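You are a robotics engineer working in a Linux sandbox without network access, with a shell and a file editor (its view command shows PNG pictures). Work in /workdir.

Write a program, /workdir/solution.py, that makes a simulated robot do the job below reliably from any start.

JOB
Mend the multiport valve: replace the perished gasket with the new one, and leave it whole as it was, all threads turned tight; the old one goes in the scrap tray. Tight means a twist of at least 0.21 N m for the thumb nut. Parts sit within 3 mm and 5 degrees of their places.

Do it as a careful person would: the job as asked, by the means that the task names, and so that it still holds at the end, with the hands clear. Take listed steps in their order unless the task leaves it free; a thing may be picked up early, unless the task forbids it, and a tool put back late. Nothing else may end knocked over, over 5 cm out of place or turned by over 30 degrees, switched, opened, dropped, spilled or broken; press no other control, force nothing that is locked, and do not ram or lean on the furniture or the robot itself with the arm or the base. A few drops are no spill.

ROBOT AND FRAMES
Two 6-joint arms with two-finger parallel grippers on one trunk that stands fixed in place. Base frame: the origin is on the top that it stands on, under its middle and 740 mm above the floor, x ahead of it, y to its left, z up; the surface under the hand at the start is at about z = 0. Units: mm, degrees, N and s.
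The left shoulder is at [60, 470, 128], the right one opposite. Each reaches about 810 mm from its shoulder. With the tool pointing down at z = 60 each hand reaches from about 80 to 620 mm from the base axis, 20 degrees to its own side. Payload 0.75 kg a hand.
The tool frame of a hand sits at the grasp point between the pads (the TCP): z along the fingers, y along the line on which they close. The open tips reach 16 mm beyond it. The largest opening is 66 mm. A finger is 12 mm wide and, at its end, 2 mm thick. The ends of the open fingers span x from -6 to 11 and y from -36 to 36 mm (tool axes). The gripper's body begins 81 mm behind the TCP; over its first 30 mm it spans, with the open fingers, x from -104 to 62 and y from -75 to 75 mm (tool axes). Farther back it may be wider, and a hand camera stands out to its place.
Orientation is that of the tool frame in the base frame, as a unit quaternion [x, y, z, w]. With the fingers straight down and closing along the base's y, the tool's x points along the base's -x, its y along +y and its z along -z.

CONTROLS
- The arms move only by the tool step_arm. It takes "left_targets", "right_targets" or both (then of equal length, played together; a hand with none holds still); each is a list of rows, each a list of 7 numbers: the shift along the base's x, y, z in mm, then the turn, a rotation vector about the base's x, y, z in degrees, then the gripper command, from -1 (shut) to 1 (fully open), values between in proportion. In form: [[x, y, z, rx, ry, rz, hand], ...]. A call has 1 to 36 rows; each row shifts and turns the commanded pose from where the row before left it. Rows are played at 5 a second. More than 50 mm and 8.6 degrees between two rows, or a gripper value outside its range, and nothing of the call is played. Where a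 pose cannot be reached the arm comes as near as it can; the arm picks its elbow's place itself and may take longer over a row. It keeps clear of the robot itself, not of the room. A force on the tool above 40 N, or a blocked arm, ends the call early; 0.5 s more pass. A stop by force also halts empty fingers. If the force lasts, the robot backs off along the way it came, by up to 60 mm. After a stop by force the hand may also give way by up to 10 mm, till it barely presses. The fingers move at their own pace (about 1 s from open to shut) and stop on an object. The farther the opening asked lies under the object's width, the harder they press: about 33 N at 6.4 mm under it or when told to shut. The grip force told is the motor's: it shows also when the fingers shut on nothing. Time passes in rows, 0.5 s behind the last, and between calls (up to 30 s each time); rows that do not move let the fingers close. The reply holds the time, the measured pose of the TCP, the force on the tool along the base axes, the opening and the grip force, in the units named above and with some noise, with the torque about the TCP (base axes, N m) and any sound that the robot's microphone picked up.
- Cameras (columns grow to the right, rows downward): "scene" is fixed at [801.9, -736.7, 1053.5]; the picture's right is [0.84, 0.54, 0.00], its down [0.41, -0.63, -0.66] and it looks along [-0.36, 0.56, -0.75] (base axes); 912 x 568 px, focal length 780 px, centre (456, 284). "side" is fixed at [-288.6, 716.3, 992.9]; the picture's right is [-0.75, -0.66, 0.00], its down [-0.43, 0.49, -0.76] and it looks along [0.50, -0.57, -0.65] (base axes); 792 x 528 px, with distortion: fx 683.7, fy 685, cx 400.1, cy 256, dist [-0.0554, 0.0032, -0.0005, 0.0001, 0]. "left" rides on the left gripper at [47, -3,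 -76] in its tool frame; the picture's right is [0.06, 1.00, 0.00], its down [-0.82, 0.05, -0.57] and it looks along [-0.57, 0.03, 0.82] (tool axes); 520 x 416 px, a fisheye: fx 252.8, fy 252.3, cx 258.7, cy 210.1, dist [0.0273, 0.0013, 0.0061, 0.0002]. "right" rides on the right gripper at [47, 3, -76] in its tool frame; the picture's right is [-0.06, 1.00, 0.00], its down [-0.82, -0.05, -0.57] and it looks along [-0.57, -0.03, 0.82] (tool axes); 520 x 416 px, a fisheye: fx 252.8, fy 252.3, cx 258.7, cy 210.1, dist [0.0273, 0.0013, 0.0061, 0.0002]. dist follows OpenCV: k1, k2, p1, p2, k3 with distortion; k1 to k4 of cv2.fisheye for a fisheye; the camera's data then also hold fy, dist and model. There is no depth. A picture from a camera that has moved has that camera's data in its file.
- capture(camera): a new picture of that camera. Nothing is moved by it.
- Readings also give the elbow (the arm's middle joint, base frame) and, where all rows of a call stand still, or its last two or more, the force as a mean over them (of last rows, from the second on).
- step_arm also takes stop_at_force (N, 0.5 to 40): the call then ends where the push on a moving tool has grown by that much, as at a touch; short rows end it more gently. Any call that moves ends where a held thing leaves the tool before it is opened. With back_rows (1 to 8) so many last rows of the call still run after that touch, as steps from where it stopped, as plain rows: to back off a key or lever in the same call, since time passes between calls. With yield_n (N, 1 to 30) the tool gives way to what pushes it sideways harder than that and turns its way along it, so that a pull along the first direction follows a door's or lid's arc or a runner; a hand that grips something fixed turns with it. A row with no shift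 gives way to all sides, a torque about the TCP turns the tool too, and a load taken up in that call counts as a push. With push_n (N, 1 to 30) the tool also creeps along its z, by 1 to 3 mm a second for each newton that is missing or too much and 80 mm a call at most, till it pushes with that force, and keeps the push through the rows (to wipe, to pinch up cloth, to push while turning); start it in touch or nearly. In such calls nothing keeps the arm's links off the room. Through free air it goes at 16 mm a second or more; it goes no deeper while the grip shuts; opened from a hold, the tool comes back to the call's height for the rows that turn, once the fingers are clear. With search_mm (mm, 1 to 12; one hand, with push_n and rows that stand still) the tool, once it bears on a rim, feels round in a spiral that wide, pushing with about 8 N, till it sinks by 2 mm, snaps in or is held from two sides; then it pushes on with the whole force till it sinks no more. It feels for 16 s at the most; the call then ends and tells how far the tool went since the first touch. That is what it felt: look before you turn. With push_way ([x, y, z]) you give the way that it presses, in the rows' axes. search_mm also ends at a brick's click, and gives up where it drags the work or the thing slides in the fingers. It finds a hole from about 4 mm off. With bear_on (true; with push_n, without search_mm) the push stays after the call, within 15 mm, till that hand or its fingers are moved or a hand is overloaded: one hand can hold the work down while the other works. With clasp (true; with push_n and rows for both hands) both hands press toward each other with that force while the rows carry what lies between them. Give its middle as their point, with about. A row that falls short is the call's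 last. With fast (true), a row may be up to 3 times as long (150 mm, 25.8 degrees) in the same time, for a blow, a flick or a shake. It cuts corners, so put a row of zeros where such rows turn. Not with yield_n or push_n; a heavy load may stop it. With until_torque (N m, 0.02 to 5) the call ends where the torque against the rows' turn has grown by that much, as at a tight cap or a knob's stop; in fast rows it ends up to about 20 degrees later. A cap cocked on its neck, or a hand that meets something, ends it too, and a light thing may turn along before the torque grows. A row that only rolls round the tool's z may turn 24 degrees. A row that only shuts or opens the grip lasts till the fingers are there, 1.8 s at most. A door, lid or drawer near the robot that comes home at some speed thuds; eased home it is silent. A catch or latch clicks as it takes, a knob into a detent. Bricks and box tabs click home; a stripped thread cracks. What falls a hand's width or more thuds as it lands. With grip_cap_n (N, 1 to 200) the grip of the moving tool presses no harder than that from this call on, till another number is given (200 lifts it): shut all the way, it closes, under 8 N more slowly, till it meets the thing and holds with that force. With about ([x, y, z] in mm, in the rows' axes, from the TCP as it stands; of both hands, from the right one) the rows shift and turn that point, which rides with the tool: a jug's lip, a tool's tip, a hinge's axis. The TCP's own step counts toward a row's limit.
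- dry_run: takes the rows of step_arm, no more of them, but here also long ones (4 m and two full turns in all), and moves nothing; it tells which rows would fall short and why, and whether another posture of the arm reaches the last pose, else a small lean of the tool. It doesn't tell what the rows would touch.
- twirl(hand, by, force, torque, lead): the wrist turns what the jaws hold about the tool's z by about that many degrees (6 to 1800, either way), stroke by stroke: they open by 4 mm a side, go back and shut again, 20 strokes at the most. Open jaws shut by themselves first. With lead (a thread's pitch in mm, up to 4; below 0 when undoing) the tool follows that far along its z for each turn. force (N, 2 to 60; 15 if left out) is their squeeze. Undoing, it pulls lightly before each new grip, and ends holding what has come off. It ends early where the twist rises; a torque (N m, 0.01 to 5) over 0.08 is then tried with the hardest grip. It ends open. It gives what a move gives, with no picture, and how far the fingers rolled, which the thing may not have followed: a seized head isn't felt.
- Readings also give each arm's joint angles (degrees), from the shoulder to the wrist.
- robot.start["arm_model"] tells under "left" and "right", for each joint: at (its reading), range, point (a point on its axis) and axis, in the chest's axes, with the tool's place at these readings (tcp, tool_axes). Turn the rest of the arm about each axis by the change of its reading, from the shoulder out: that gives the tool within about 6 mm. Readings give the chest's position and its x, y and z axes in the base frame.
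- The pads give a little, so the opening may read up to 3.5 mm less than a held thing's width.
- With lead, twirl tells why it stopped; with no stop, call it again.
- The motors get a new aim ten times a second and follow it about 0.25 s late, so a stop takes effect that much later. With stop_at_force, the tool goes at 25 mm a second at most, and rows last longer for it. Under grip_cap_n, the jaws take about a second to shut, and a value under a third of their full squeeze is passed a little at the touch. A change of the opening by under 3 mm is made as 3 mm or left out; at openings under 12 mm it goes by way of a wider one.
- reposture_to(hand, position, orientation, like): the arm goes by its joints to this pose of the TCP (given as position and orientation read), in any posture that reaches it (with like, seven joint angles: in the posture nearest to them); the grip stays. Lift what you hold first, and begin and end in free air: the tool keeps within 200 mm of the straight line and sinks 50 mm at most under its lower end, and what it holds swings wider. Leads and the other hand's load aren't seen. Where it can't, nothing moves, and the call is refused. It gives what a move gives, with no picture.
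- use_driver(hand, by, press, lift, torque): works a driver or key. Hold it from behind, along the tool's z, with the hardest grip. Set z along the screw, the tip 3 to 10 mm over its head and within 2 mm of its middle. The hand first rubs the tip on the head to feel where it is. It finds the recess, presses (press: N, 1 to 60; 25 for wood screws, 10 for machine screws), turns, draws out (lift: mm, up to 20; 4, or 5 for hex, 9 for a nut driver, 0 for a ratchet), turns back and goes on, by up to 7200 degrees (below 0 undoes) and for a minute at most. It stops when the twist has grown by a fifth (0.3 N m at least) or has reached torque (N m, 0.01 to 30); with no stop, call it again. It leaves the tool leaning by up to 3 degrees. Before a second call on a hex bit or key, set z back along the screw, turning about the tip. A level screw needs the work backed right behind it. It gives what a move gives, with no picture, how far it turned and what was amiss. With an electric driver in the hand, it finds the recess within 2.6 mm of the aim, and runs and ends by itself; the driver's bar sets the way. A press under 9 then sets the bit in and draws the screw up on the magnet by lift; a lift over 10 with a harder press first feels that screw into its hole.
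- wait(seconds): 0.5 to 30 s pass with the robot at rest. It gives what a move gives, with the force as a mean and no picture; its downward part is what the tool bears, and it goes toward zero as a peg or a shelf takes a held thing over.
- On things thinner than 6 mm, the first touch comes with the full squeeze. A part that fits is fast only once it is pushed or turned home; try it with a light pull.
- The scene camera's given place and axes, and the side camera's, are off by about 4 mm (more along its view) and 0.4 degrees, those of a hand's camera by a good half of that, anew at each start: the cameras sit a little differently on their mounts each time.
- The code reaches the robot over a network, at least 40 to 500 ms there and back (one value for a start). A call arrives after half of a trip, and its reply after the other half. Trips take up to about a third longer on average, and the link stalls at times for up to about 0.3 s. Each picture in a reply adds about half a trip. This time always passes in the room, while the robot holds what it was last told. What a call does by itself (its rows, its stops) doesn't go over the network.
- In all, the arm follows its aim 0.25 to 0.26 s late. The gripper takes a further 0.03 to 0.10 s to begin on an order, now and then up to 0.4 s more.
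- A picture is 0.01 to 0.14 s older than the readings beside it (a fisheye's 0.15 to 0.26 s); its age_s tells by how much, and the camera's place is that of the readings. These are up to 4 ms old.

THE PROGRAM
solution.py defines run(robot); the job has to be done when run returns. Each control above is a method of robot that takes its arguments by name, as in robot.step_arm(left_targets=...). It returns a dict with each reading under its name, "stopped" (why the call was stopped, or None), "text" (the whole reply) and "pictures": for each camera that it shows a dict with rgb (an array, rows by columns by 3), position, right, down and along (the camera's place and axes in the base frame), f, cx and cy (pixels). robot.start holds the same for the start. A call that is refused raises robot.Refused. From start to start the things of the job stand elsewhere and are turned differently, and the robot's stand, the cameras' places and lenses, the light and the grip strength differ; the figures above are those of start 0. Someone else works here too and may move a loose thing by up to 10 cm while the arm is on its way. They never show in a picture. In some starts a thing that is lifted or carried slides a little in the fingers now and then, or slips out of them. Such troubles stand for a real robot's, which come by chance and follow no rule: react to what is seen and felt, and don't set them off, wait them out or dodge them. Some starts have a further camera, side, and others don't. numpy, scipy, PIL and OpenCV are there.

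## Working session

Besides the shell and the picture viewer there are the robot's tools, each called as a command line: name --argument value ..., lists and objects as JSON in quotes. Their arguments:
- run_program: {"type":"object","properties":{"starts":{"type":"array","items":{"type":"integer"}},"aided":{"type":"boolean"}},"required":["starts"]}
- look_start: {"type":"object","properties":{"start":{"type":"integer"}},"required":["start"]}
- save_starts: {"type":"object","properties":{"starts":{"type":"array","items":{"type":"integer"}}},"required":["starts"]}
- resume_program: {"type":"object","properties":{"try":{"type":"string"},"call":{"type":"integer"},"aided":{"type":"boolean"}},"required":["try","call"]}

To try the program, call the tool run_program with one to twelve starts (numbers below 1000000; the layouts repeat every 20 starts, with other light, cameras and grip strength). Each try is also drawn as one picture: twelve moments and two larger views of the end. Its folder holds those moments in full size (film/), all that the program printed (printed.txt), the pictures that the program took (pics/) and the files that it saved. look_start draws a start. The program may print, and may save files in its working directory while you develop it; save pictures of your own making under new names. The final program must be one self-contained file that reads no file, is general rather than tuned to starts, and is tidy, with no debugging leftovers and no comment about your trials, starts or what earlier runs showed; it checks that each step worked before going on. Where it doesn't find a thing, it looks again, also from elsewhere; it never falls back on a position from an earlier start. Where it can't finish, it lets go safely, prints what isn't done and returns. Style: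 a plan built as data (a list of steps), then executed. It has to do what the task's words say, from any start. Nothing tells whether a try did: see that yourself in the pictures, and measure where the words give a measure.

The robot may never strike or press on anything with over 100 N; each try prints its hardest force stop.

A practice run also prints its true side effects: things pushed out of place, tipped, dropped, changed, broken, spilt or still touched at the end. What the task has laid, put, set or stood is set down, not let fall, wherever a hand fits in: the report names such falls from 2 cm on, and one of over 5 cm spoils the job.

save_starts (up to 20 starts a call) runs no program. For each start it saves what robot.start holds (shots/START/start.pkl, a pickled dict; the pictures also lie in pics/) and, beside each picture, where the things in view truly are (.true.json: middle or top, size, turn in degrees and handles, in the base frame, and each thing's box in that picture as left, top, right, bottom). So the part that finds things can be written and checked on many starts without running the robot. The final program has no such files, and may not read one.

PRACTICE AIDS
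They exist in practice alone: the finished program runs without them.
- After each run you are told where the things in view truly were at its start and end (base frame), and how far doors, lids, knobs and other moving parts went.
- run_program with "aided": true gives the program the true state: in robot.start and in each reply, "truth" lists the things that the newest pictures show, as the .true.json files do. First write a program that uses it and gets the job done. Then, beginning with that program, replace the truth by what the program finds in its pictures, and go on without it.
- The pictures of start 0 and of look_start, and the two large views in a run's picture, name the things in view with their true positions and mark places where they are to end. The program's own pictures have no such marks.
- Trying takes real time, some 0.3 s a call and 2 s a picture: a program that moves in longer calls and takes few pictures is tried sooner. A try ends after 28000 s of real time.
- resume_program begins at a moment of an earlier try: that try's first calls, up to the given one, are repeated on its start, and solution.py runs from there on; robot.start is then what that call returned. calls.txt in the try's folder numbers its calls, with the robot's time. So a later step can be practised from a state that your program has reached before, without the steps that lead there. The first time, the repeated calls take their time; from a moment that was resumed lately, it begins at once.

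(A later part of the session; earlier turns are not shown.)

```bash
cd /workdir; grep -n "====" runs/022_start12/say.txt | cut -c1-100; sed -n '/step 1 /,$p' runs/022_start3/say.txt | cut -c1-250 | head -24
```

```text
1:==== step 0 survey () #0 t=0 real 0 cpu 1
22:==== step 1 park ('lever',) #30 t=66 real 47 cpu 12
36:==== step 2 unscrew ('nut 1',) #49 t=98 real 67 cpu 14
54:==== step 3 park ('nut 1',) #76 t=228 real 141 cpu 16
67:==== step 4 unscrew ('nut 2',) #97 t=259 real 160 cpu 18
107:==== step 5 park ('nut 2',) #143 t=446 real 254 cpu 19
120:==== step 6 unscrew ('nut 3',) #161 t=473 real 269 cpu 21
156:==== step 7 park ('nut 3',) #201 t=650 real 360 cpu 23
170:==== step 8 park ('cover',) #222 t=681 real 378 cpu 25
182:==== step 9 park ('rotor',) #240 t=715 real 397 cpu 27
195:==== step 10 scrap ('old gasket',) #259 t=749 real 416 cpu 28
212:==== step 11 fit_in ('new gasket',) #279 t=783 real 439 cpu 31
245:==== step 12 fit_in ('rotor',) #323 t=847 real 482 cpu 35
263:==== step 13 fit_in ('cover',) #351 t=894 real 511 cpu 37
285:==== step 14 fit_in ('nut 1',) #379 t=941 real 544 cpu 40
303:==== step 15 screw ('nut 1',) #404 t=980 real 567 cpu 43
326:==== step 16 fit_in ('nut 2',) #434 t=1115 real 639 cpu 44
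344:==== step 17 screw ('nut 2',) #458 t=1154 real 660 cpu 46
389:==== step 18 fit_in ('nut 3',) #504 t=1353 real 766 cpu 47
410:==== step 19 screw ('nut 3',) #532 t=1398 real 791 cpu 50
452:==== step 20 align ('rotor',) #574 t=1601 real 892 cpu 52
456:==== step 21 fit_in ('lever',) #576 t=1605 real 894 cpu 52
==== step 1 park ('lever',) #30 t=63 real 45 cpu 12
#32 t=69 look right arm [ 0.3  0.1 -0.1  0.  -0.  -0. ] lever:106/0.94 cover:130/0.83 new gasket:16/0.76 nut 1:74/0.96 nut 2:74/0.96 nut 3:65/0.96 tray:17/0.46 body:154/0.91
       lever moved [-0.4 -0.4  0.2 -0.1  0.   0.1] at [243.7   3.5 129.2] y0 t0.2 true [214, 0, 139] y0 t0 err [3.7 3.5 0.2]
#38 t=78 took lever right T [245.7   3.7 145.9] head 20 lean 1 q [70. 30. 62.  1. 86. 49.] gap 28.20
  #39 t=79.8 step_arm ['heard: pop'] 
#41 t=82 look right arm [-0.2  0.  -0.   0.  -0.  -0. ] lever:85/0.74 cover:112/0.87 rotor:8/1.00 nut 1:27/1.00 nut 2:74/0.95 nut 3:66/0.97 tray:20/0.43 body:138/0.88
       lever moved [ 0.3 -0.6 -0.2 -0.1  0.3  0.5] at [244.5   3.1 169.4] y0 t0.2 true [215, 0, 180] y0 t0 err [ 3.6  3.  -0.5]
PRINT park lever: the lever cannot be taken to its place as it is held
PRINT park lever: the lever cannot be taken to its place as it is held
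PRINT park lever: the lever cannot be taken to its place as it is held
PRINT park lever: the lever cannot be taken to its place as it is held
PRINT park lever: the lever cannot be taken to its place as it is held
PRINT park lever: the lever cannot be taken to its place as it is held
PRINT park lever: the lever cannot be taken to its place as it is held
PRINT park lever: the lever cannot be taken to its place as it is held
PRINT park lever: the lever cannot be taken to its place as it is held
PRINT park lever: the lever cannot be taken to its place as it is held
PRINT Not done from step 1
```

```bash
cd /workdir; sed -n '/step 10 /,$p' runs/022_start1/say.txt | cut -c1-250 | head -24; echo; sed -n '/step 8 /,$p' runs/022_start0/say.txt | cut -c1-250 | head -20; echo; sed -n '/step 2 /,/step 4 /p' runs/022_start0/say.txt | cut -c1-200
```

```text
==== step 10 scrap ('old gasket',) #278 t=724 real 429 cpu 27
#281 t=732 look right arm [ 0.6  1.3 -1.1 -0.   0.1  0.1] old gasket:192/0.70 new gasket:158/0.80 tray:23/0.57 body:476/0.71
       old gasket moved [ 0.5 -0.8 -0.9 -0.1 -0.   0. ] at [138.2  46.   68.1] y-0 t0.3 true [140, 50, 73] y0 t0 err [-1.8 -4.  -0.9]
#285 t=738 took old gasket right T [167.6  48.8  84.9] head -0 lean 8 q [73. 40. 59. 13. 85. 76.] gap 7.00
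PRINT scrap old gasket: the fingers missed the old gasket
#290 t=744 look right arm [ 0.   0.4 -0.2 -0.  -0.  -0. ] old gasket:205/0.70 new gasket:143/0.82 tray:18/0.42 body:480/0.73
       old gasket moved [-0.1  0.3 -0.  -0.3 -0.1  0.1] at [138.1  46.3  68.1] y0 t0.5 true [140, 50, 73] y0 t0 err [-1.9 -3.7 -0.9]
#294 t=750 took old gasket right T [168.8  49.   87.1] head -0 lean 8 q [73. 40. 58. 13. 85. 76.] gap 6.60
  #296 t=753.9 step_arm ['stops so far: 1, the hardest at 50 N', 'stopped in row 9 (right hand): the force on the tool passed its limit at 50 N (the readings are from after the stop); the commanded pose is now the measured one'] STOPPED stopped in ro
PRINT scrap old gasket: stopped in row 9 (right hand): the force on the tool passed its limit at 50 N (the readings are from after the stop); the commanded pose is now the measured one
  #297 t=754.7 step_arm ['stops so far: 1, the hardest at 50 N'] 
  #298 t=756.4 step_arm ['stops so far: 2, the hardest at 50 N', 'stopped in row 6 (right hand): the force on the tool passed its limit at 42 N (the readings are from after the stop); the commanded pose is now the measured one'] STOPPED stopped in ro
PRINT scrap old gasket: stopped in row 6 (right hand): the force on the tool passed its limit at 42 N (the readings are from after the stop); the commanded pose is now the measured one
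  #299 t=757.1 step_arm ['stops so far: 2, the hardest at 50 N'] 
  #300 t=758.8 step_arm ['stops so far: 3, the hardest at 50 N', 'stopped in row 6 (right hand): the force on the tool passed its limit at 42 N (the readings are from after the stop); the commanded pose is now the measured one'] STOPPED stopped in ro
PRINT scrap old gasket: stopped in row 6 (right hand): the force on the tool passed its limit at 42 N (the readings are from after the stop); the commanded pose is now the measured one
  #301 t=759.5 step_arm ['stops so far: 3, the hardest at 50 N'] 
  #302 t=761.2 step_arm ['stops so far: 4, the hardest at 50 N', 'stopped in row 6 (right hand): the force on the tool passed its limit at 42 N (the readings are from after the stop); the commanded pose is now the measured one'] STOPPED stopped in ro
PRINT scrap old gasket: stopped in row 6 (right hand): the force on the tool passed its limit at 42 N (the readings are from after the stop); the commanded pose is now the measured one
  #303 t=761.9 step_arm ['stops so far: 4, the hardest at 50 N'] 
  #304 t=763.5 step_arm ['stops so far: 5, the hardest at 50 N', 'stopped in row 6 (right hand): the force on the tool passed its limit at 40 N (the readings are from after the stop); the commanded pose is now the measured one'] STOPPED stopped in ro
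PRINT recover : stopped in row 6 (right hand): the force on the tool passed its limit at 40 N (the readings are from after the stop); the commanded pose is now the measured one
  #305 t=764.3 step_arm ['stops so far: 5, the hardest at 50 N'] 
  #306 t=765.9 step_arm ['stops so far: 6, the hardest at 50 N', 'stopped in row 6 (right hand): the force on the tool passed its limit at 40 N (the readings are from after the stop); the commanded pose is now the measured one'] STOPPED stopped in ro

==== step 8 park ('cover',) #224 t=671 real 367 cpu 27
#227 t=681 look left arm [-0.5 -0.1  0.1 -0.  -0.1 -0. ] cover:145/0.88 rotor:41/1.00 new gasket:110/0.87 tray:96/0.62 body:174/0.91
       cover moved [ 0.3  0.  -0.6 -0.1 -0.1 -0. ] at [293.5   1.1  74.4] y0 t0.1 true [308, 0, 100] y0 t0 err [ 3.4  1.2 -0.5]
#230 t=687 took cover left T [295.4  -1.5 125.5] head -60 lean 0 q [62. 35. 57.  4. 88. -1.] gap 39.20
  #232 t=690.2 step_arm ['stopped in row 6 (left hand): the held thing left the tool; the commanded pose is now the measured one'] STOPPED stopped in row 6 (left hand): the held thing left the tool; the commanded pose is now the measured one
PRINT park cover: stopped in row 6 (left hand): the held thing left the tool; the commanded pose is now the measured one
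#237 t=700 look left arm [-0.1  0.3 -0.1 -0.  -0.   0. ] lever:50/0.98 rotor:15/0.18 new gasket:113/0.75 nut 2:27/0.93 tray:65/0.64 body:204/0.53
#237 t=700 spot cover none
#239 t=704 look left arm [0. 0. 0. 0. 0. 0.] rotor:30/0.25 new gasket:174/0.82 nut 3:29/0.94 body:164/0.40
#239 t=704 spot cover none
#241 t=708 look left arm [ 0.  -0.  -0.1  0.  -0.   0. ] rotor:21/0.18 new gasket:189/0.83 nut 2:26/0.90 nut 3:28/0.97 body:188/0.49
#241 t=708 spot cover none
#244 t=718 look right arm [-0.1 -0.2 -0.2  0.  -0.   0. ] lever:2/1.00 rotor:24/0.20 nut 2:26/0.90 nut 3:31/0.89 tray:94/0.75 body:201/0.50
#244 t=718 spot cover none
#246 t=721 look right arm [-0.5 -0.  -0.   0.  -0.1 -0. ] rotor:12/0.12 new gasket:113/0.80 tray:64/0.80 body:175/0.47
#246 t=721 spot cover none
#249 t=730 look left arm [0. 0. 0. 0. 0. 0.] lever:37/0.97 rotor:9/0.13 new gasket:38/0.83 nut 1:30/0.94 nut 2:29/0.88 body:123/0.43
#249 t=730 spot cover none
#251 t=734 look left arm [0. 0. 0. 0. 0. 0.] rotor:1/0.03 new gasket:191/0.79 nut 1:4/1.00 nut 2:32/1.00 body:73/0.45
#251 t=734 spot cover none

==== step 2 unscrew ('nut 1',) #51 t=116 real 71 cpu 14
#53 t=121 look left arm [-0.2 -0.  -0.1  0.  -0.  -0. ] cover:149/0.74 rotor:48/0.84 nut 1:78/0.88 nut 3:59/0.82 tray:64/0.97 body:94/0.80
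       nut 1 moved [-0.1  0.5  0.1  0.2 -0.2 -0.1] at [377.1   1.8  81.1] y0 t0.3 true [374, 0, 104] y0 t0 err [3.  1.7 0.1]
#57 t=130    swing open yaw 140 turns 0.00 tq 0.00 off [-1.4 -0.4  5.8 -0.4 -0.2  0. ] gap 42.30 F [13.3, -18.6, 3.3] 
#59 t=140    swing shut yaw 470 turns 0.92 tq -0.05 off [-0.4  0.2  5.2 -0.3 -0.7 -0. ] gap 26.90 F [13.4, -18.4, 3.8] 
#60 t=148    swing open yaw 140 turns 0.92 tq -0.00 off [ 1.3  0.4 -0.8 -0.2  0.1  0. ] gap 42.00 F [3.9, -5.4, -0.1] 
#62 t=158    swing shut yaw 469 turns 1.83 tq -0.08 off [-0.3 -0.4 -1.9  0.3 -0.4  0. ] gap 27.30 F [-2.5, 3.2, 0.3] 
#63 t=166    swing open yaw 140 turns 1.83 tq -0.01 off [-0.7  1.9  0.6  0.2 -0.   0. ] gap 42.30 F [10.5, -14.7, 1.6] 
#65 t=176    swing shut yaw 470 turns 2.75 tq -0.07 off [-0.9  1.3  0.2  0.4 -0.1  0. ] gap 27.30 F [13.8, -18.7, 6.3] 
#66 t=184    swing open yaw 140 turns 2.75 tq 0.03 off [ 0.3 -0.1 -1.5  0.1 -0.   0. ] gap 42.30 F [11.4, -15.5, 2.8] 
#68 t=194    swing shut yaw 470 turns 3.66 tq -0.02 off [-0.  -0.6 -0.8  0.2 -0.1  0. ] gap 27.60 F [11.1, -17.3, 5.4] 
#69 t=201    swing open yaw 140 turns 3.66 tq 0.01 off [-0.7 -0.2 -0.7  0.1  0.   0. ] gap 41.60 F [9.2, -13.4, 2.2] 
#71 t=211    swing shut yaw 469 turns 4.58 tq -0.00 off [-0.4  0.6 -0.5  0.7  0.   0. ] gap 27.60 F [5.7, -8.5, 0.0] 
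#72 t=218    swing open yaw 140 turns 4.58 tq 0.04 off [-0.  -1.4  0.4  0.1 -0.1 -0. ] gap 42.30 F [-1.1, 1.6, -4.3] 
#73 t=226    swing shut yaw 470 turns 5.49 tq -0.06 off [ 0.1 -1.2 -1.8  0.2 -0.8 -0. ] gap 27.30 F [9.5, -13.5, 3.6] 
#74 t=234    swing open yaw 140 turns 5.49 tq 0.03 off [-0.8 -0.2 -6.   0.4  0.3  0. ] gap 42.30 F [-0.8, 0.3, -4.0] 
#75 t=242    swing shut yaw 466 turns 6.40 tq -0.04 off [-0.3 -0.3 -6.3  1.   0.2  0. ] gap 26.90 F [-3.3, 2.5, 0.2] 
#77 t=247    swing open yaw 305 turns 6.40 tq -0.03 off [-0.6 -0.8  3.2 -0.8 -0.9 -0. ] gap 42.00 F [7.9, -10.4, 2.5] 
==== step 3 park ('nut 1',) #79 t=251 real 151 cpu 16
#82 t=261 look right arm [-0.8  0.3  0.1 -0.  -0.   0. ] cover:166/0.71 rotor:41/0.85 nut 1:39/0.81 nut 2:33/0.75 tray:112/0.88 body:130/0.83
       nut 1 moved [-0.2  0.7  0.9 -0.1 -0.1  0. ] at [376.9   2.   87.9] y0 t0.0 true [374, 0, 110] y143 t0 err [2.9 2.  0.9]
#88 t=270 took nut 1 right T [377.6  -2.6 135.1] head -75 lean 8 q [ 55.  42.  44.   4.  88. 129.] gap 27.30
#93 t=277 look right arm [-0.  -0.1 -0.2  0.   0.   0. ] cover:171/0.71 rotor:41/0.85 nut 1:41/0.82 nut 2:30/0.77 tray:119/0.89 body:126/0.86
       nut 1 moved [ 0.7  0.6 -2.5 -0.1 -0.1  0.1] at [377.    1.6  88.5] y-0 t0.3 true [374, 0, 110] y145 t0 err [3.  1.8 1.5]
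PRINT park nut 1: nut 1 is still on its thread
#98 t=289 look left arm [-0.2 -0.1 -0.1  0.  -0.  -0. ] cover:164/0.81 rotor:46/0.84 nut 1:82/0.93 nut 3:63/0.84 tray:63/0.97 body:105/0.80
       nut 1 moved [ 0.2  0.3 -1.2  0.4 -0.1 -0. ] at [377.3   1.9  87.3] y-0 t0.1 true [374, 0, 110] y145 t0 err [3.2 1.9 0.3]
#104 t=302    swing open yaw 140 turns 5.20 tq 0.03 off [  1.6   1.9 -13.4   0.6   0.    0. ] gap 42.00 F [2.9, -3.7, 3.0] 
#106 t=311    swing shut yaw 469 turns 6.11 tq -0.04 off [ -0.7   0.1 -11.3   0.6   1.4  -0. ] gap 27.30 F [0.1, -2.1, 14.8] 
#107 t=319    swing open yaw 140 turns 6.11 tq -0.03 off [-1.2 -1.6 -2.1  0.1 -0.2 -0. ] gap 42.30 F [-2.1, 3.7, -0.5] 
#108 t=323    swing shut yaw 242 turns 6.40 tq 0.01 off [-0.7  0.3 -0.9  0.8  0.1 -0. ] gap 27.30 F [3.8, -4.7, 15.8] 
#110 t=327    swing open yaw 305 turns 6.40 tq -0.02 off [-0.9  1.1 18.6 -0.5 -0.9 -0. ] gap 42.00 F [10.9, -14.4, 2.9] 
#114 t=336 look left arm [-0.2  0.2  0.1 -0.  -0.1  0. ] cover:114/0.80 rotor:35/0.81 new gasket:211/0.78 nut 1:34/0.77 nut 2:3/1.00 nut 3:1/1.00 tray:142/0.78 body:88/0.77
       nut 1 moved [ 1.1 -0.6  0.9 -0.  -0.4  0. ] at [378.2   0.6  87.9] y0 t0.1 true [374, 0, 110] y-138 t0 err [4.1 0.7 0.9]
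#120 t=345 took nut 1 left T [373.6   0.4 133.1] head -180 lean 8 q [  57.   42.   44.   -3.   90. -125.] gap 27.30
#123 t=349 look left arm [-0.1 -0.1  0.1  0.  -0.1  0. ] cover:85/0.93 rotor:36/0.82 new gasket:213/0.77 nut 1:27/0.53 tray:141/0.80 body:91/0.82
       nut 1 moved [-0.5 -0.1 -0.4  0.2  1.  -0. ] at [377.4   1.1 127.3] y0 t1.0 true [374, 0, 150] y-138 t0 err [3.7 1.  0.3]
#125 t=355 look left arm [0. 0. 0. 0. 0. 0.] lever:86/0.85 new gasket:213/0.85 nut 1:37/0.71 body:27/0.57
       nut 1 moved [-0.3  0.1 -0.8  0.1 -0.  -0.1] at [247.6 261.6  38.6] y135 t0.7 true [245, 261, 62] y-4 t0 err [ 2.7  0.6 -0.4]
#127 t=358    sink 2.5 [0.1 0.8 2.2] F [6.2, -5.9, -2.6]
#128 t=360    sink 0.0 [ 0.1  1.  -0.3] F [-1.3, 1.7, 6.2]
#129 t=361    sink -2.5 [ 0.9  0.  -0.3] F [-4.7, 6.2, 13.0]
#130 t=362    sink -5.0 [ 1.3 -0.3 -0.4] F [-0.1, -0.4, 22.0]
#134 t=367 look left arm [ 0.1  0.  -0.   0.   0.  -0. ] lever:78/0.78 new gasket:279/0.83 nut 1:45/0.85 body:61/0.69
       nut 1 moved [-0.2  0.   0.  -0.3  0.4 -0.1] at [248.6 261.3  -0.3] y135 t0.5 true [246, 261, 23] y-4 t0 err [ 2.4  0.4 -0.3]
==== step 4 unscrew ('nut 2',) #134 t=367 real 212 cpu 20
```

```bash
cd /workdir && ls && ls dev && wc -l dev/*.py
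```

```text
dev
pics
runs
shots
solution.py
start0
D1.pkl
D2.pkl
arm.py
arm_old.py
base0.py
build.py
calib.py
cfg.py
data.py
devrun.py
draw.py
find.py
fingerfit.pkl
fingers.pkl
fit.py
geom.py
hand.py
harness.py
job.py
kin.pkl
mk.sh
model0.py
model1.py
model2.py
mont.py
offl.py
parts.py
room.py
sets.pkl
show.py
solid.py
t1.py
t10.py
t11.py
t12.py
t13.py
t14.py
t15.py
t16.py
t17.py
t2.py
t20.py
t21.py
t22.py
t23.py
t24.py
t25.py
t26.py
t27.py
t28.py
t29.py
t3.py
t30.py
t4.py
t5.py
t6.py
t7.py
t8.py
t9.py
x1.py
x10.py
x11.py
x12.py
x2.py
x3.py
x4.py
x5.py
x6.py
x7.py
x8.py
x9.py
xcommon.py
   233 dev/arm.py
   210 dev/arm_old.py
    33 dev/base0.py
     7 dev/build.py
    38 dev/calib.py
     1 dev/cfg.py
    10 dev/data.py
    70 dev/devrun.py
    13 dev/draw.py
   136 dev/find.py
   165 dev/fit.py
   129 dev/geom.py
    66 dev/hand.py
    42 dev/harness.py
   500 dev/job.py
    25 dev/model0.py
    21 dev/model1.py
    33 dev/model2.py
    14 dev/mont.py
    21 dev/offl.py
   100 dev/parts.py
   180 dev/room.py
    12 dev/show.py
   142 dev/solid.py
    20 dev/t1.py
    28 dev/t10.py
    29 dev/t11.py
    16 dev/t12.py
    18 dev/t13.py
    16 dev/t14.py
    29 dev/t15.py
     5 dev/t16.py
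    21 dev/t17.py
    15 dev/t2.py
    32 dev/t20.py
    17 dev/t21.py
    20 dev/t22.py
    25 dev/t23.py
    20 dev/t24.py
     8 dev/t25.py
    11 dev/t26.py
    20 dev/t27.py
    31 dev/t28.py
    14 dev/t29.py
    11 dev/t3.py
     8 dev/t30.py
    31 dev/t4.py
    53 dev/t5.py
    14 dev/t6.py
    44 dev/t7.py
    20 dev/t8.py
    27 dev/t9.py
    19 dev/x1.py
    48 dev/x10.py
    42 dev/x11.py
    54 dev/x12.py
    20 dev/x2.py
    24 dev/x3.py
    38 dev/x4.py
    25 dev/x5.py
    34 dev/x6.py
    31 dev/x7.py
    25 dev/x8.py
    52 dev/x9.py
    31 dev/xcommon.py
  3247 total
```

```bash
cd /workdir && cat dev/job.py
```

```text
from room import *


# ---------------------------------------------------------------- looking

DOUBTS = {"fixed": None, "seated": (0.8, 0.8, 0.4, 0.3, 0.3, 1.5), "loose": (4, 4, 1.5, 0.7, 0.7, 4),
          "held": (2, 2, 2, 3, 3, 3)}
OUTLOOKS = [(170, 240), (380, 240), (330, 450)]  # places on each arm's side from which the bench is seen


class Scout:
    """Moves the hands about and keeps the room's record true to what their cameras show."""

    def __init__(self, robot):
        self.robot, self.arms = robot, [Arm(robot, side) for side in ("left", "right")]
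        self.room, self.busy = Room(self.arms), None
        self.parts, self.body = self.room.parts, self.room.parts["body"]

    def travel(self, arm, q):
        """Take an arm to these joint angles, once the other is out of its way."""
        if self.busy not in (None, arm):
            self.retire(self.busy)
        self.busy = arm
        arm.follow(self.room.route(arm, q), rest=2)

    def retire(self, arm):
        self.travel(arm, arm.solve(pose((290, 490 * arm.outward, 260)) @ DOWN))
        self.busy = None

    def visit(self, arm, point, away, roll=0.0):
        """Point the hand at a place from that far away, if it can be done."""
        q = self.room.vantage(arm, point, away, roll)
        if q is not None:
            arm.opening = 0.0 if arm.load else OPEN
            self.travel(arm, q)
        return q is not None

    def look(self, arm, target=None, rough=False):
        """Fit what is near the hand to a new picture, and give the parts that are where they were thought to be.

        The valve's body corrects the arm's readings; the poses of the target and of the load are renewed.
        """
        view = self.view = arm.view()
        if arm.load:
            arm.load.T = arm.T @ arm.hold
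        note_view(self, arm)  # DEV
        things = {part: Thing(part.kind.solids, part.T, DOUBTS["loose" if part is target else part.state])
                  for part in self.parts.values() if part.state != "lost" and part.name not in ("robot", "leaflet")
                  and norm(part.T[:2, 3] - view.T[:2, 3]) < 330}
        if rough:
            bounds = self.body.T[:2, 3:] + [-70, 70]
            shown = candidates(view, VALVE.solids, VALVE.paints, [yaw_of(self.body.T)], bounds, 1)[0][0]
            view.T = self.body.T @ inv(shown) @ view.T
        if not any(part.kind.paints or part is self.body for part in things):
            return set()
        fit(view, list(things.values()), [12, 12, 8, 4, 4, 4] if rough else [2, 2, 2, 0.7, 0.7, 0.7],
            (16, 12, 8, 5, 3, 2) if rough else (10, 6, 4, 2.5, 2), inv(arm.mount))
        seen = {part for part, thing in things.items() if thing.support > 0.45 and thing.seen > 24}
        before = arm.T  # DEV
        if self.body in seen and things[self.body].seen > 60:
            arm.learn(view.T @ inv(arm.mount), view.covariance)
        shift = arm.T @ arm.mount @ inv(view.T)
        note_look(self, arm, things, shift, before, target)  # DEV
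        view.T = arm.T @ arm.mount
        for part in seen & {target, arm.load}:
            part.T = shift @ things[part].T
        if arm.load in seen:
            arm.hold = inv(arm.T) @ arm.load.T
        return seen

    def spot(self, part, view, bounds):
        """Look for a lost part in a view."""
        others = [Thing(other.kind.solids, other.T, None, False) for other in self.parts.values()
                  if other.state != "lost" and other.name not in ("robot", "leaflet")]
        taken = [other.T[:3, 3] for other in self.parts.values() if other.kind is part.kind and other.state != "lost"]
        thing = find(view, part.kind, bounds, others, taken)
        if thing:
            part.T, part.state = thing.T, "loose"
            if part.name == "new gasket" and part.T[2, 3] > 6:
                self.parts["card"].T, self.parts["card"].state = flat(*part.T[:2, 3]), "fixed"
        note_spot(self, part, thing)  # DEV
        return thing is not None

    def locate(self, part):
        """Look for a lost part round where it was last, then all over the bench."""
        last = part.T[:3, 3] * [1, 1, 0]
        aims = [last] + [last + polar(110, angle) for angle in (45, 135, 225, 315)]
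        aims += [np.array([x, side * y, 0.0]) for side in (1, -1) for x, y in OUTLOOKS]
        for aim in aims:
            arms = [arm for arm in self.arms if arm.load] or sorted(self.arms, key=lambda a: norm(aim - a.shoulder))
            for arm in arms:
                if self.visit(arm, aim, 240):
                    self.look(arm)
                    if self.spot(part, self.view, aim[:2, None] + [-170, 170]):
                        return
                    break
        raise Trouble(f"the {part.name} is not to be found")

    def find_valve(self):
        def views():
            for camera in ("scene", "side"):
                if camera in self.robot.start["pictures"]:
                    yield View(self.robot.capture(camera=camera)["pictures"][camera])
            for arm in self.arms:
                if self.visit(arm, (220, 40 * arm.outward, 0), 330):
                    yield arm.view()

        for view in views():
            valve = find(view, VALVE, BENCH)
            if valve:
                self.body.T, self.body.state = flat(*valve.T[:2, 3], 0, yaw_of(valve.T)), "fixed"
                for name in SEATS.keys() - {"new gasket"}:
                    self.parts[name].T, self.parts[name].state = self.body.T @ SEATS[name], "seated"
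                return
        raise Trouble("the valve is not to be found")

    def calibrate(self, arm):
        """Learn the error of an arm's readings from three views of the valve."""
        count = 0
        for away, roll in ((130, 0), (90, 80), (60, -80), (110, 130), (80, -130), (160, 40)):
            if count < 3 and self.visit(arm, raised(self.body.T, 148)[:3, 3], away, roll):
                count += self.body in self.look(arm, rough=not count)
        if count < 3:
            raise Trouble(f"the {arm.side} camera does not show the valve")

    def recentre(self, arm):
        """Put down to the first sight of the valve what an arm has taken for the shift of its stand."""
        for part in self.room.standing(self.parts["robot"]):
            part.T = flat(*-arm.error[6:8]) @ part.T
        arm.error[6:8] = 0

    def survey(self):
        """Find the valve, tune both arms on it, and map the rest of the bench."""
        for arm in self.arms:
            self.busy = None
            self.retire(arm)
            shots = [(View(self.robot.start["pictures"][arm.side]), OPEN), (arm.view(), arm.gap)]
            arm.mount = fit_mount(shots, mount_of(arm.side))
        self.find_valve()
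        for arm in self.arms:
            self.calibrate(arm)
            if arm is self.arms[0]:
                self.recentre(arm)
            for x, y in OUTLOOKS:
                aim = np.array([x, y * arm.outward, 0.0])
                if self.visit(arm, aim, 300):
                    self.look(arm)
                    self.room.floor.add(self.view)
                    for name in ("new gasket", "tray"):
                        if self.parts[name].state == "lost":
                            self.spot(self.parts[name], self.view, aim[:2, None] + [-170, 170])
        leaflet = self.room.floor.leaflet()
        if leaflet is not None:
            self.parts["leaflet"].T, self.parts["leaflet"].state = leaflet, "fixed"
        for name in ("new gasket", "tray"):
            if self.parts[name].state == "lost":
                self.locate(self.parts[name])


# ---------------------------------------------------------------- handling

TIGHT = 0.36  # N m at the wrist, which leaves well over the twist asked for once its friction is taken off


class Spanner:
    """A hand round a thumb nut. It keeps count of how many turns the nut is from tight."""

    def __init__(self, arm, nut, seat, grasp, yaw):
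        self.arm, self.nut, self.seat, self.grasp, self.yaw = arm, nut, seat, grasp, yaw

    def pose(self, yaw, turns):
        return self.seat @ flat(0, 0, np.clip(turns, 0, THREAD), yaw) @ self.grasp

    def swing(self, to, opening, **options):
        """Go round the nut to a yaw; with shut fingers the nut turns too."""
        arm, nut, shut, start = self.arm, self.nut, not opening, self.yaw
        yaws = np.linspace(start, to, int(abs(to - start) / (23 if self.grasp[2, 2] < -0.999 else 8)) + 2)[1:]
        arm.opening = opening
        stopped = arm.follow(arm.trace([self.pose(yaw, nut.turns + shut * (yaw - start) / 360) for yaw in yaws]),
                             touching=shut, **options)
        middle = (start + to) / 2
        self.yaw = middle + wrap(yaw_of(inv(self.seat) @ arm.T @ inv(self.grasp)) - middle)
        nut.turns += shut * (self.yaw - start) / 360
        note_swing(self, shut, stopped)  # DEV
        if shut and abs(arm.gap - nut.kind.width) > 4:
            raise Trouble(f"the fingers have lost {nut.name}")
        return stopped


class Mechanic(Scout):
    """The steps of the job. Each starts from the room as it is, so it can be tried again."""

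    def seat_of(self, part):
        return self.body.T @ SEATS[part.name]

    def misfit(self, part, seat):
        """How far a part is from its seat: sideways, upward, tilted and turned."""
        d = inv(seat) @ part.T
        return norm(d[:2, 3]), d[2, 3], tilt_of(d), wrap(yaw_of(d), part.kind.period) if part.kind.period else 0.0

    def approach(self, part, goals):
        """Bring an open hand over a part, and see that the part is still there."""
        for _ in range(4):
            if part.state == "lost":
                self.locate(part)
            choice = self.room.choose(part, goals)
            if choice is None:
                raise Trouble(f"no grasp takes the {part.name} to its place")
            arm, grasp, q = choice
            arm.opening, was = part.kind.opening, part.T
            self.travel(arm, q)
            if part not in self.look(arm, part):
                part.state = "lost" if part.state == "loose" else part.state
            if part.state != "lost" and norm(twist(inv(was) @ part.T)) < 12:
                return arm, grasp
        raise Trouble(f"the {part.name} does not stay in sight")

    def take(self, arm, part, grasp):
        """Go down to a part and shut the fingers on it."""
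        arm.move(part.T @ grasp, rest=1)
        arm.settle(part.T @ grasp, 0.8)
        arm.relax()
        arm.grip(0.0)
        note_arm(self, arm, "took", part)  # DEV
        if abs(arm.gap - part.kind.width) > 0.15 * part.kind.width + 2:
            raise Trouble(f"the fingers missed the {part.name}")
        arm.load, arm.hold, part.state = part, inv(arm.T) @ part.T, "held"

    def pick(self, part, goals):
        arm, grasp = self.approach(part, goals)
        threaded = part.name in NUTS and part.state == "seated"
        self.take(arm, part, grasp)
        low = arm.T
        arm.move(raised(low, 5), 2.0, 1, touching=True)
        if threaded and arm.T[2, 3] - low[2, 3] < 2:
            self.release(arm, "seated")
            part.turns = THREAD - 0.8
            raise Trouble(f"{part.name} is still on its thread")
        arm.move(raised(low, part.kind.lift), 5.0)
        self.check_load(arm)

    def check_load(self, arm):
        """See how the load lies in the fingers now."""
        part = arm.load
        if arm.gap < 0.5 * part.kind.width:
            raise Trouble(f"the {part.name} has slipped out")
        if part not in self.look(arm):
            raise Trouble(f"the {part.name} is not seen in the fingers")

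    def carry(self, part, goals):
        """Bring a part over the first of its goals that can be reached."""
        if part.state != "held":
            self.pick(part, goals)
        arm = self.busy
        found = self.room.deliver(arm, part, inv(arm.hold), goals(arm))
        if found is None:
            raise Trouble(f"the {part.name} cannot be taken to its place as it is held")
        self.travel(arm, found[1])
        self.check_load(arm)
        return arm, found[0]

    def height(self, arm, goal):
        return (arm.T @ arm.hold)[2, 3] - goal[2, 3]

    def sink(self, arm, goal, start, end, give=2.2):
        """Lower the load between two heights over its goal, in short steps; tell whether it came to bear."""
        for height in np.linspace(start, end, int(np.ceil((start - end) / 2.5)) + 1)[1:]:
            arm.move(raised(goal, height) @ inv(arm.hold), 2.0, 1, touching=True)
            note_sink(self, arm, goal, height)  # DEV
            if self.height(arm, goal) - height > give:
                return True
        return False

    def release(self, arm, state):
        """Let go of the load, and see from above how it has come to lie."""
        part = arm.load
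        arm.relax()
        part.T, part.state, arm.load = arm.T @ arm.hold, state, None
        arm.grip(part.kind.opening)
        arm.move(raised(arm.T, 36), 6.0)
        if part not in self.look(arm, part):
            part.state = "lost"

    def set_down(self, arm, goal):
        part = arm.load
        arm.move(raised(goal, 5) @ inv(arm.hold), rest=1)
        if not self.sink(arm, goal, 5, -10) or self.height(arm, goal) > 5:
            raise Trouble(f"the {part.name} does not come to stand")
        self.release(arm, "loose")
        if part.state == "lost":
            self.locate(part)

    def enter(self, arm, goal, mouth):
        """Line the load up over a height at which it enters something, and lower it in; if it bears, feel for the way."""
        for _ in range(3):
            arm.move(raised(goal, mouth + 4) @ inv(arm.hold), 5.0)
            self.check_load(arm)
            arm.settle(raised(goal, mouth + 2.5) @ inv(arm.hold), 0.5, arm.hold[:3, 3], 4)
            if self.sink(arm, goal, mouth + 2.5, mouth - 5):
                arm.relax()
                arm.play([np.zeros(6)] * 3, push_n=5, search_mm=4, push_way=[0, 0, -1])
            if self.height(arm, goal) < mouth - 2.5:
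                return
        raise Trouble(f"the {arm.load.name} does not go in")

    def reach_round(self, nut):
        """Put an open hand round a nut. Gives its spanner, the ends of its strokes and the pose by which it came."""
        seat = self.seat_of(nut)
        sweep = self.room.sweep(nut, seat)
        if sweep is None:
            raise Trouble(f"{nut.name} cannot be turned")
        arm, grasp, (lo, hi) = sweep
        yaw = (lo + hi) / 2
        spanner = Spanner(arm, nut, seat, grasp, yaw)
        stroke = spanner.pose(yaw, nut.turns)
        for lean in LEANS:
            entry = stroke @ pose((0, 0, nut.kind.pad), turn("y", lean)) @ pose((0, 0, -nut.kind.pad))
            q = self.room.reach(arm, nut, entry)
            if q is not None:
                arm.opening = nut.kind.opening
                self.travel(arm, q)
                if nut not in self.look(arm, nut) or self.misfit(nut, seat)[0] > 4:
                    raise Trouble(f"{nut.name} is not on its stud")
                arm.move(entry, rest=1)
                if lean:
                    arm.move(stroke, rest=1)
                arm.settle(stroke, 0.8)
                return spanner, lo, hi, inv(stroke) @ entry
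        raise Trouble(f"the hand cannot get round {nut.name}")

    def leave(self, spanner, yaw, entry):
        arm, nut = spanner.arm, spanner.nut
        arm.relax()
        spanner.swing(yaw, nut.kind.opening)
        nut.T = raised(spanner.seat, np.clip(nut.turns, 0, THREAD))
        entry = spanner.pose(yaw, nut.turns) @ entry
        arm.move(entry, rest=0)
        arm.move(raised(entry, 34), 6.0)

    # -- the steps

    def unscrew(self, name):
        nut = self.parts[name]
        spanner, lo, hi, entry = self.reach_round(nut)
        for _ in range(int(8 * 360 / (hi - lo)) + 2):
            if nut.turns < THREAD + 0.3:
                spanner.swing(lo, nut.kind.opening)
                spanner.swing(min(hi, lo + 360 * (THREAD + 0.4 - nut.turns)), 0.0, grip_cap_n=200)
        self.leave(spanner, (lo + hi) / 2, entry)

    def park(self, name):
        part = self.parts[name]
        if name in NUTS and part.state == "seated" and part.turns < THREAD:
            self.unscrew(name)
        self.set_down(*self.carry(part, lambda arm: self.room.spots(arm, part, part.kind.rests[0])))

    def scrap(self, name):
        part, tray = self.parts[name], self.parts["tray"]

        def goals(_):
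            return [[flat(*tray.T[:2, 3], 4, yaw) for yaw in range(0, 360, 15)]]

        for _ in range(3):
            if tray.state == "lost":
                self.locate(tray)
            arm, goal = self.carry(part, goals)
            if tray not in self.look(arm, tray):
                tray.state = "lost"
            elif norm(tray.T[:2, 3] - goal[:2, 3]) < 12:
                self.set_down(arm, pose((*tray.T[:2, 3], 4), goal[:3, :3]))
                if norm(part.T[:2, 3] - tray.T[:2, 3]) < 30:
                    return
        raise Trouble(f"the {name} is not in the tray")

    def fit_in(self, name):
        part = self.parts[name]
        part.turns = THREAD if name in NUTS else 0.0
        seat = raised(self.seat_of(part), part.turns)
        if name == "lever":
            seat[:2, 3] = self.parts["rotor"].T[:2, 3]
        arm, goal = self.carry(part, lambda _: [[seat @ flat(0, 0, 0, yaw)
                                                 for yaw in np.arange(0, 360, part.kind.period or 15)]])
        for mouth in part.kind.mouths:
            self.enter(arm, goal, mouth)
        arm.heard = ""
        if self.height(arm, goal) > 4:
            arm.move(raised(goal, 3) @ inv(arm.hold), 3.0, 1, touching=True)
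        self.sink(arm, goal, self.height(arm, goal), -5)
        if name == "lever":
            for depth in (4, 5.5, 7, 8.5):
                if "snap" not in arm.heard:
                    arm.move(raised(goal, -depth) @ inv(arm.hold), 2.0, touching=True)
        snapped = name != "lever" or "snap" in arm.heard
        self.release(arm, "seated")
        aside, up, tilt, yaw = self.misfit(part, seat)
        say("misfit", name, aside, up, tilt, yaw, snapped)  # DEV
        if part.state == "lost" or not snapped or aside > 2.4 or abs(up) > 2.4 or tilt > 3 or abs(yaw) > 3.5:
            raise Trouble(f"the {name} does not sit in its place")

    def screw(self, name):
        nut = self.parts[name]
        spanner, lo, hi, entry = self.reach_round(nut)
        arm, tight = spanner.arm, False
        for _ in range(int(9 * 360 / (hi - lo)) + 4):
            spanner.swing(hi, nut.kind.opening)
            if spanner.swing(lo, 0.0, grip_cap_n=24, until_torque=0.2) or -arm.wrist_torque > 0.2:
                for _ in range(6):
                    if not tight and spanner.yaw > lo + 4:
                        spanner.swing(max(lo, spanner.yaw - 9), 0.0, grip_cap_n=200)
                        tight = -arm.wrist_torque > TIGHT
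            if tight:
                break
        self.leave(spanner, (lo + hi) / 2, entry)
        seen = nut in self.look(arm, nut)
        up = self.misfit(nut, spanner.seat)[1]
        say("screwed", name, nut.turns, up, tight)  # DEV
        if not (tight and seen and up < 2):
            nut.turns = max(up, 0.0)
            raise Trouble(f"{name} is not tight")

    def align(self, name):
        """Turn the rotor by its stem till its arrow points as it did."""
        part = self.parts[name]
        seat = self.seat_of(part)
        for _ in range(4):
            arm, grasp = self.approach(part, lambda _: [[seat]])
            yaw = self.misfit(part, seat)[3]
            say("rotor yaw", yaw)  # DEV
            if abs(yaw) < 2:
                return
            self.take(arm, part, grasp)
            arm.move(part.T @ flat(0, 0, 0, -yaw) @ inv(arm.hold), 4.0, touching=True)
            self.release(arm, "seated")
        raise Trouble(f"the {name} does not point as it did")

    def clear_hands(self):
        if self.busy:
            self.retire(self.busy)

    # -- troubles

    def recover(self):
        """After a trouble: note a load that is gone, free the fingers and back off upward."""
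        arm = self.busy
        if arm is None:
            return
        arm.relax()
        if arm.load and arm.gap < 0.5 * arm.load.kind.width:
            arm.load.T, arm.load.state, arm.load = arm.T @ arm.hold, "lost", None
        if not arm.load:
            arm.grip(min(OPEN, max(arm.opening, arm.gap + 14 * (not arm.opening))))
        if self.room.clearance(arm.T, arm.gap, None, arm) < 15:
            arm.follow(list(np.linspace(arm.q, arm.lifted(arm.q, 36), 8)[1:]), rest=2)

    def attempt(self, step, *names):
        """Try a step a few times; tell whether it was done."""
        for tries in range(5):
            try:
                if tries:
                    self.recover()
                step(self, *names)
                return True
            except (Trouble, self.robot.Refused) as trouble:
                print(f"{step.__name__} {' '.join(names)}: {trouble}")
        return False

    def give_up(self):
        """Lay down what is held and take the hands away."""
        self.attempt(Mechanic.recover)
        for arm in self.arms:
            if arm.load:
                self.attempt(Mechanic.park, arm.load.name)
        self.attempt(Mechanic.clear_hands)


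PLAN = [
    (Mechanic.survey,),
    (Mechanic.park, "lever"),
    *[(step, nut) for nut in NUTS for step in (Mechanic.unscrew, Mechanic.park)],
    (Mechanic.park, "cover"),
    (Mechanic.park, "rotor"),
    (Mechanic.scrap, "old gasket"),
    (Mechanic.fit_in, "new gasket"),
    (Mechanic.fit_in, "rotor"),
    (Mechanic.fit_in, "cover"),
    *[(step, nut) for nut in NUTS for step in (Mechanic.fit_in, Mechanic.screw)],
    (Mechanic.align, "rotor"),
    (Mechanic.fit_in, "lever"),
    (Mechanic.clear_hands,),
]


def run(robot):
    mechanic = Mechanic(robot)
    for done, step in enumerate(PLAN):
        if not mechanic.attempt(*step):
            mechanic.give_up()
            print("Not done:", "; ".join(" ".join([action.__name__, *names]) for action, *names in PLAN[done:]))
            return
    print("The valve is whole again, with the new gasket in it; the old one is in the tray.")
```

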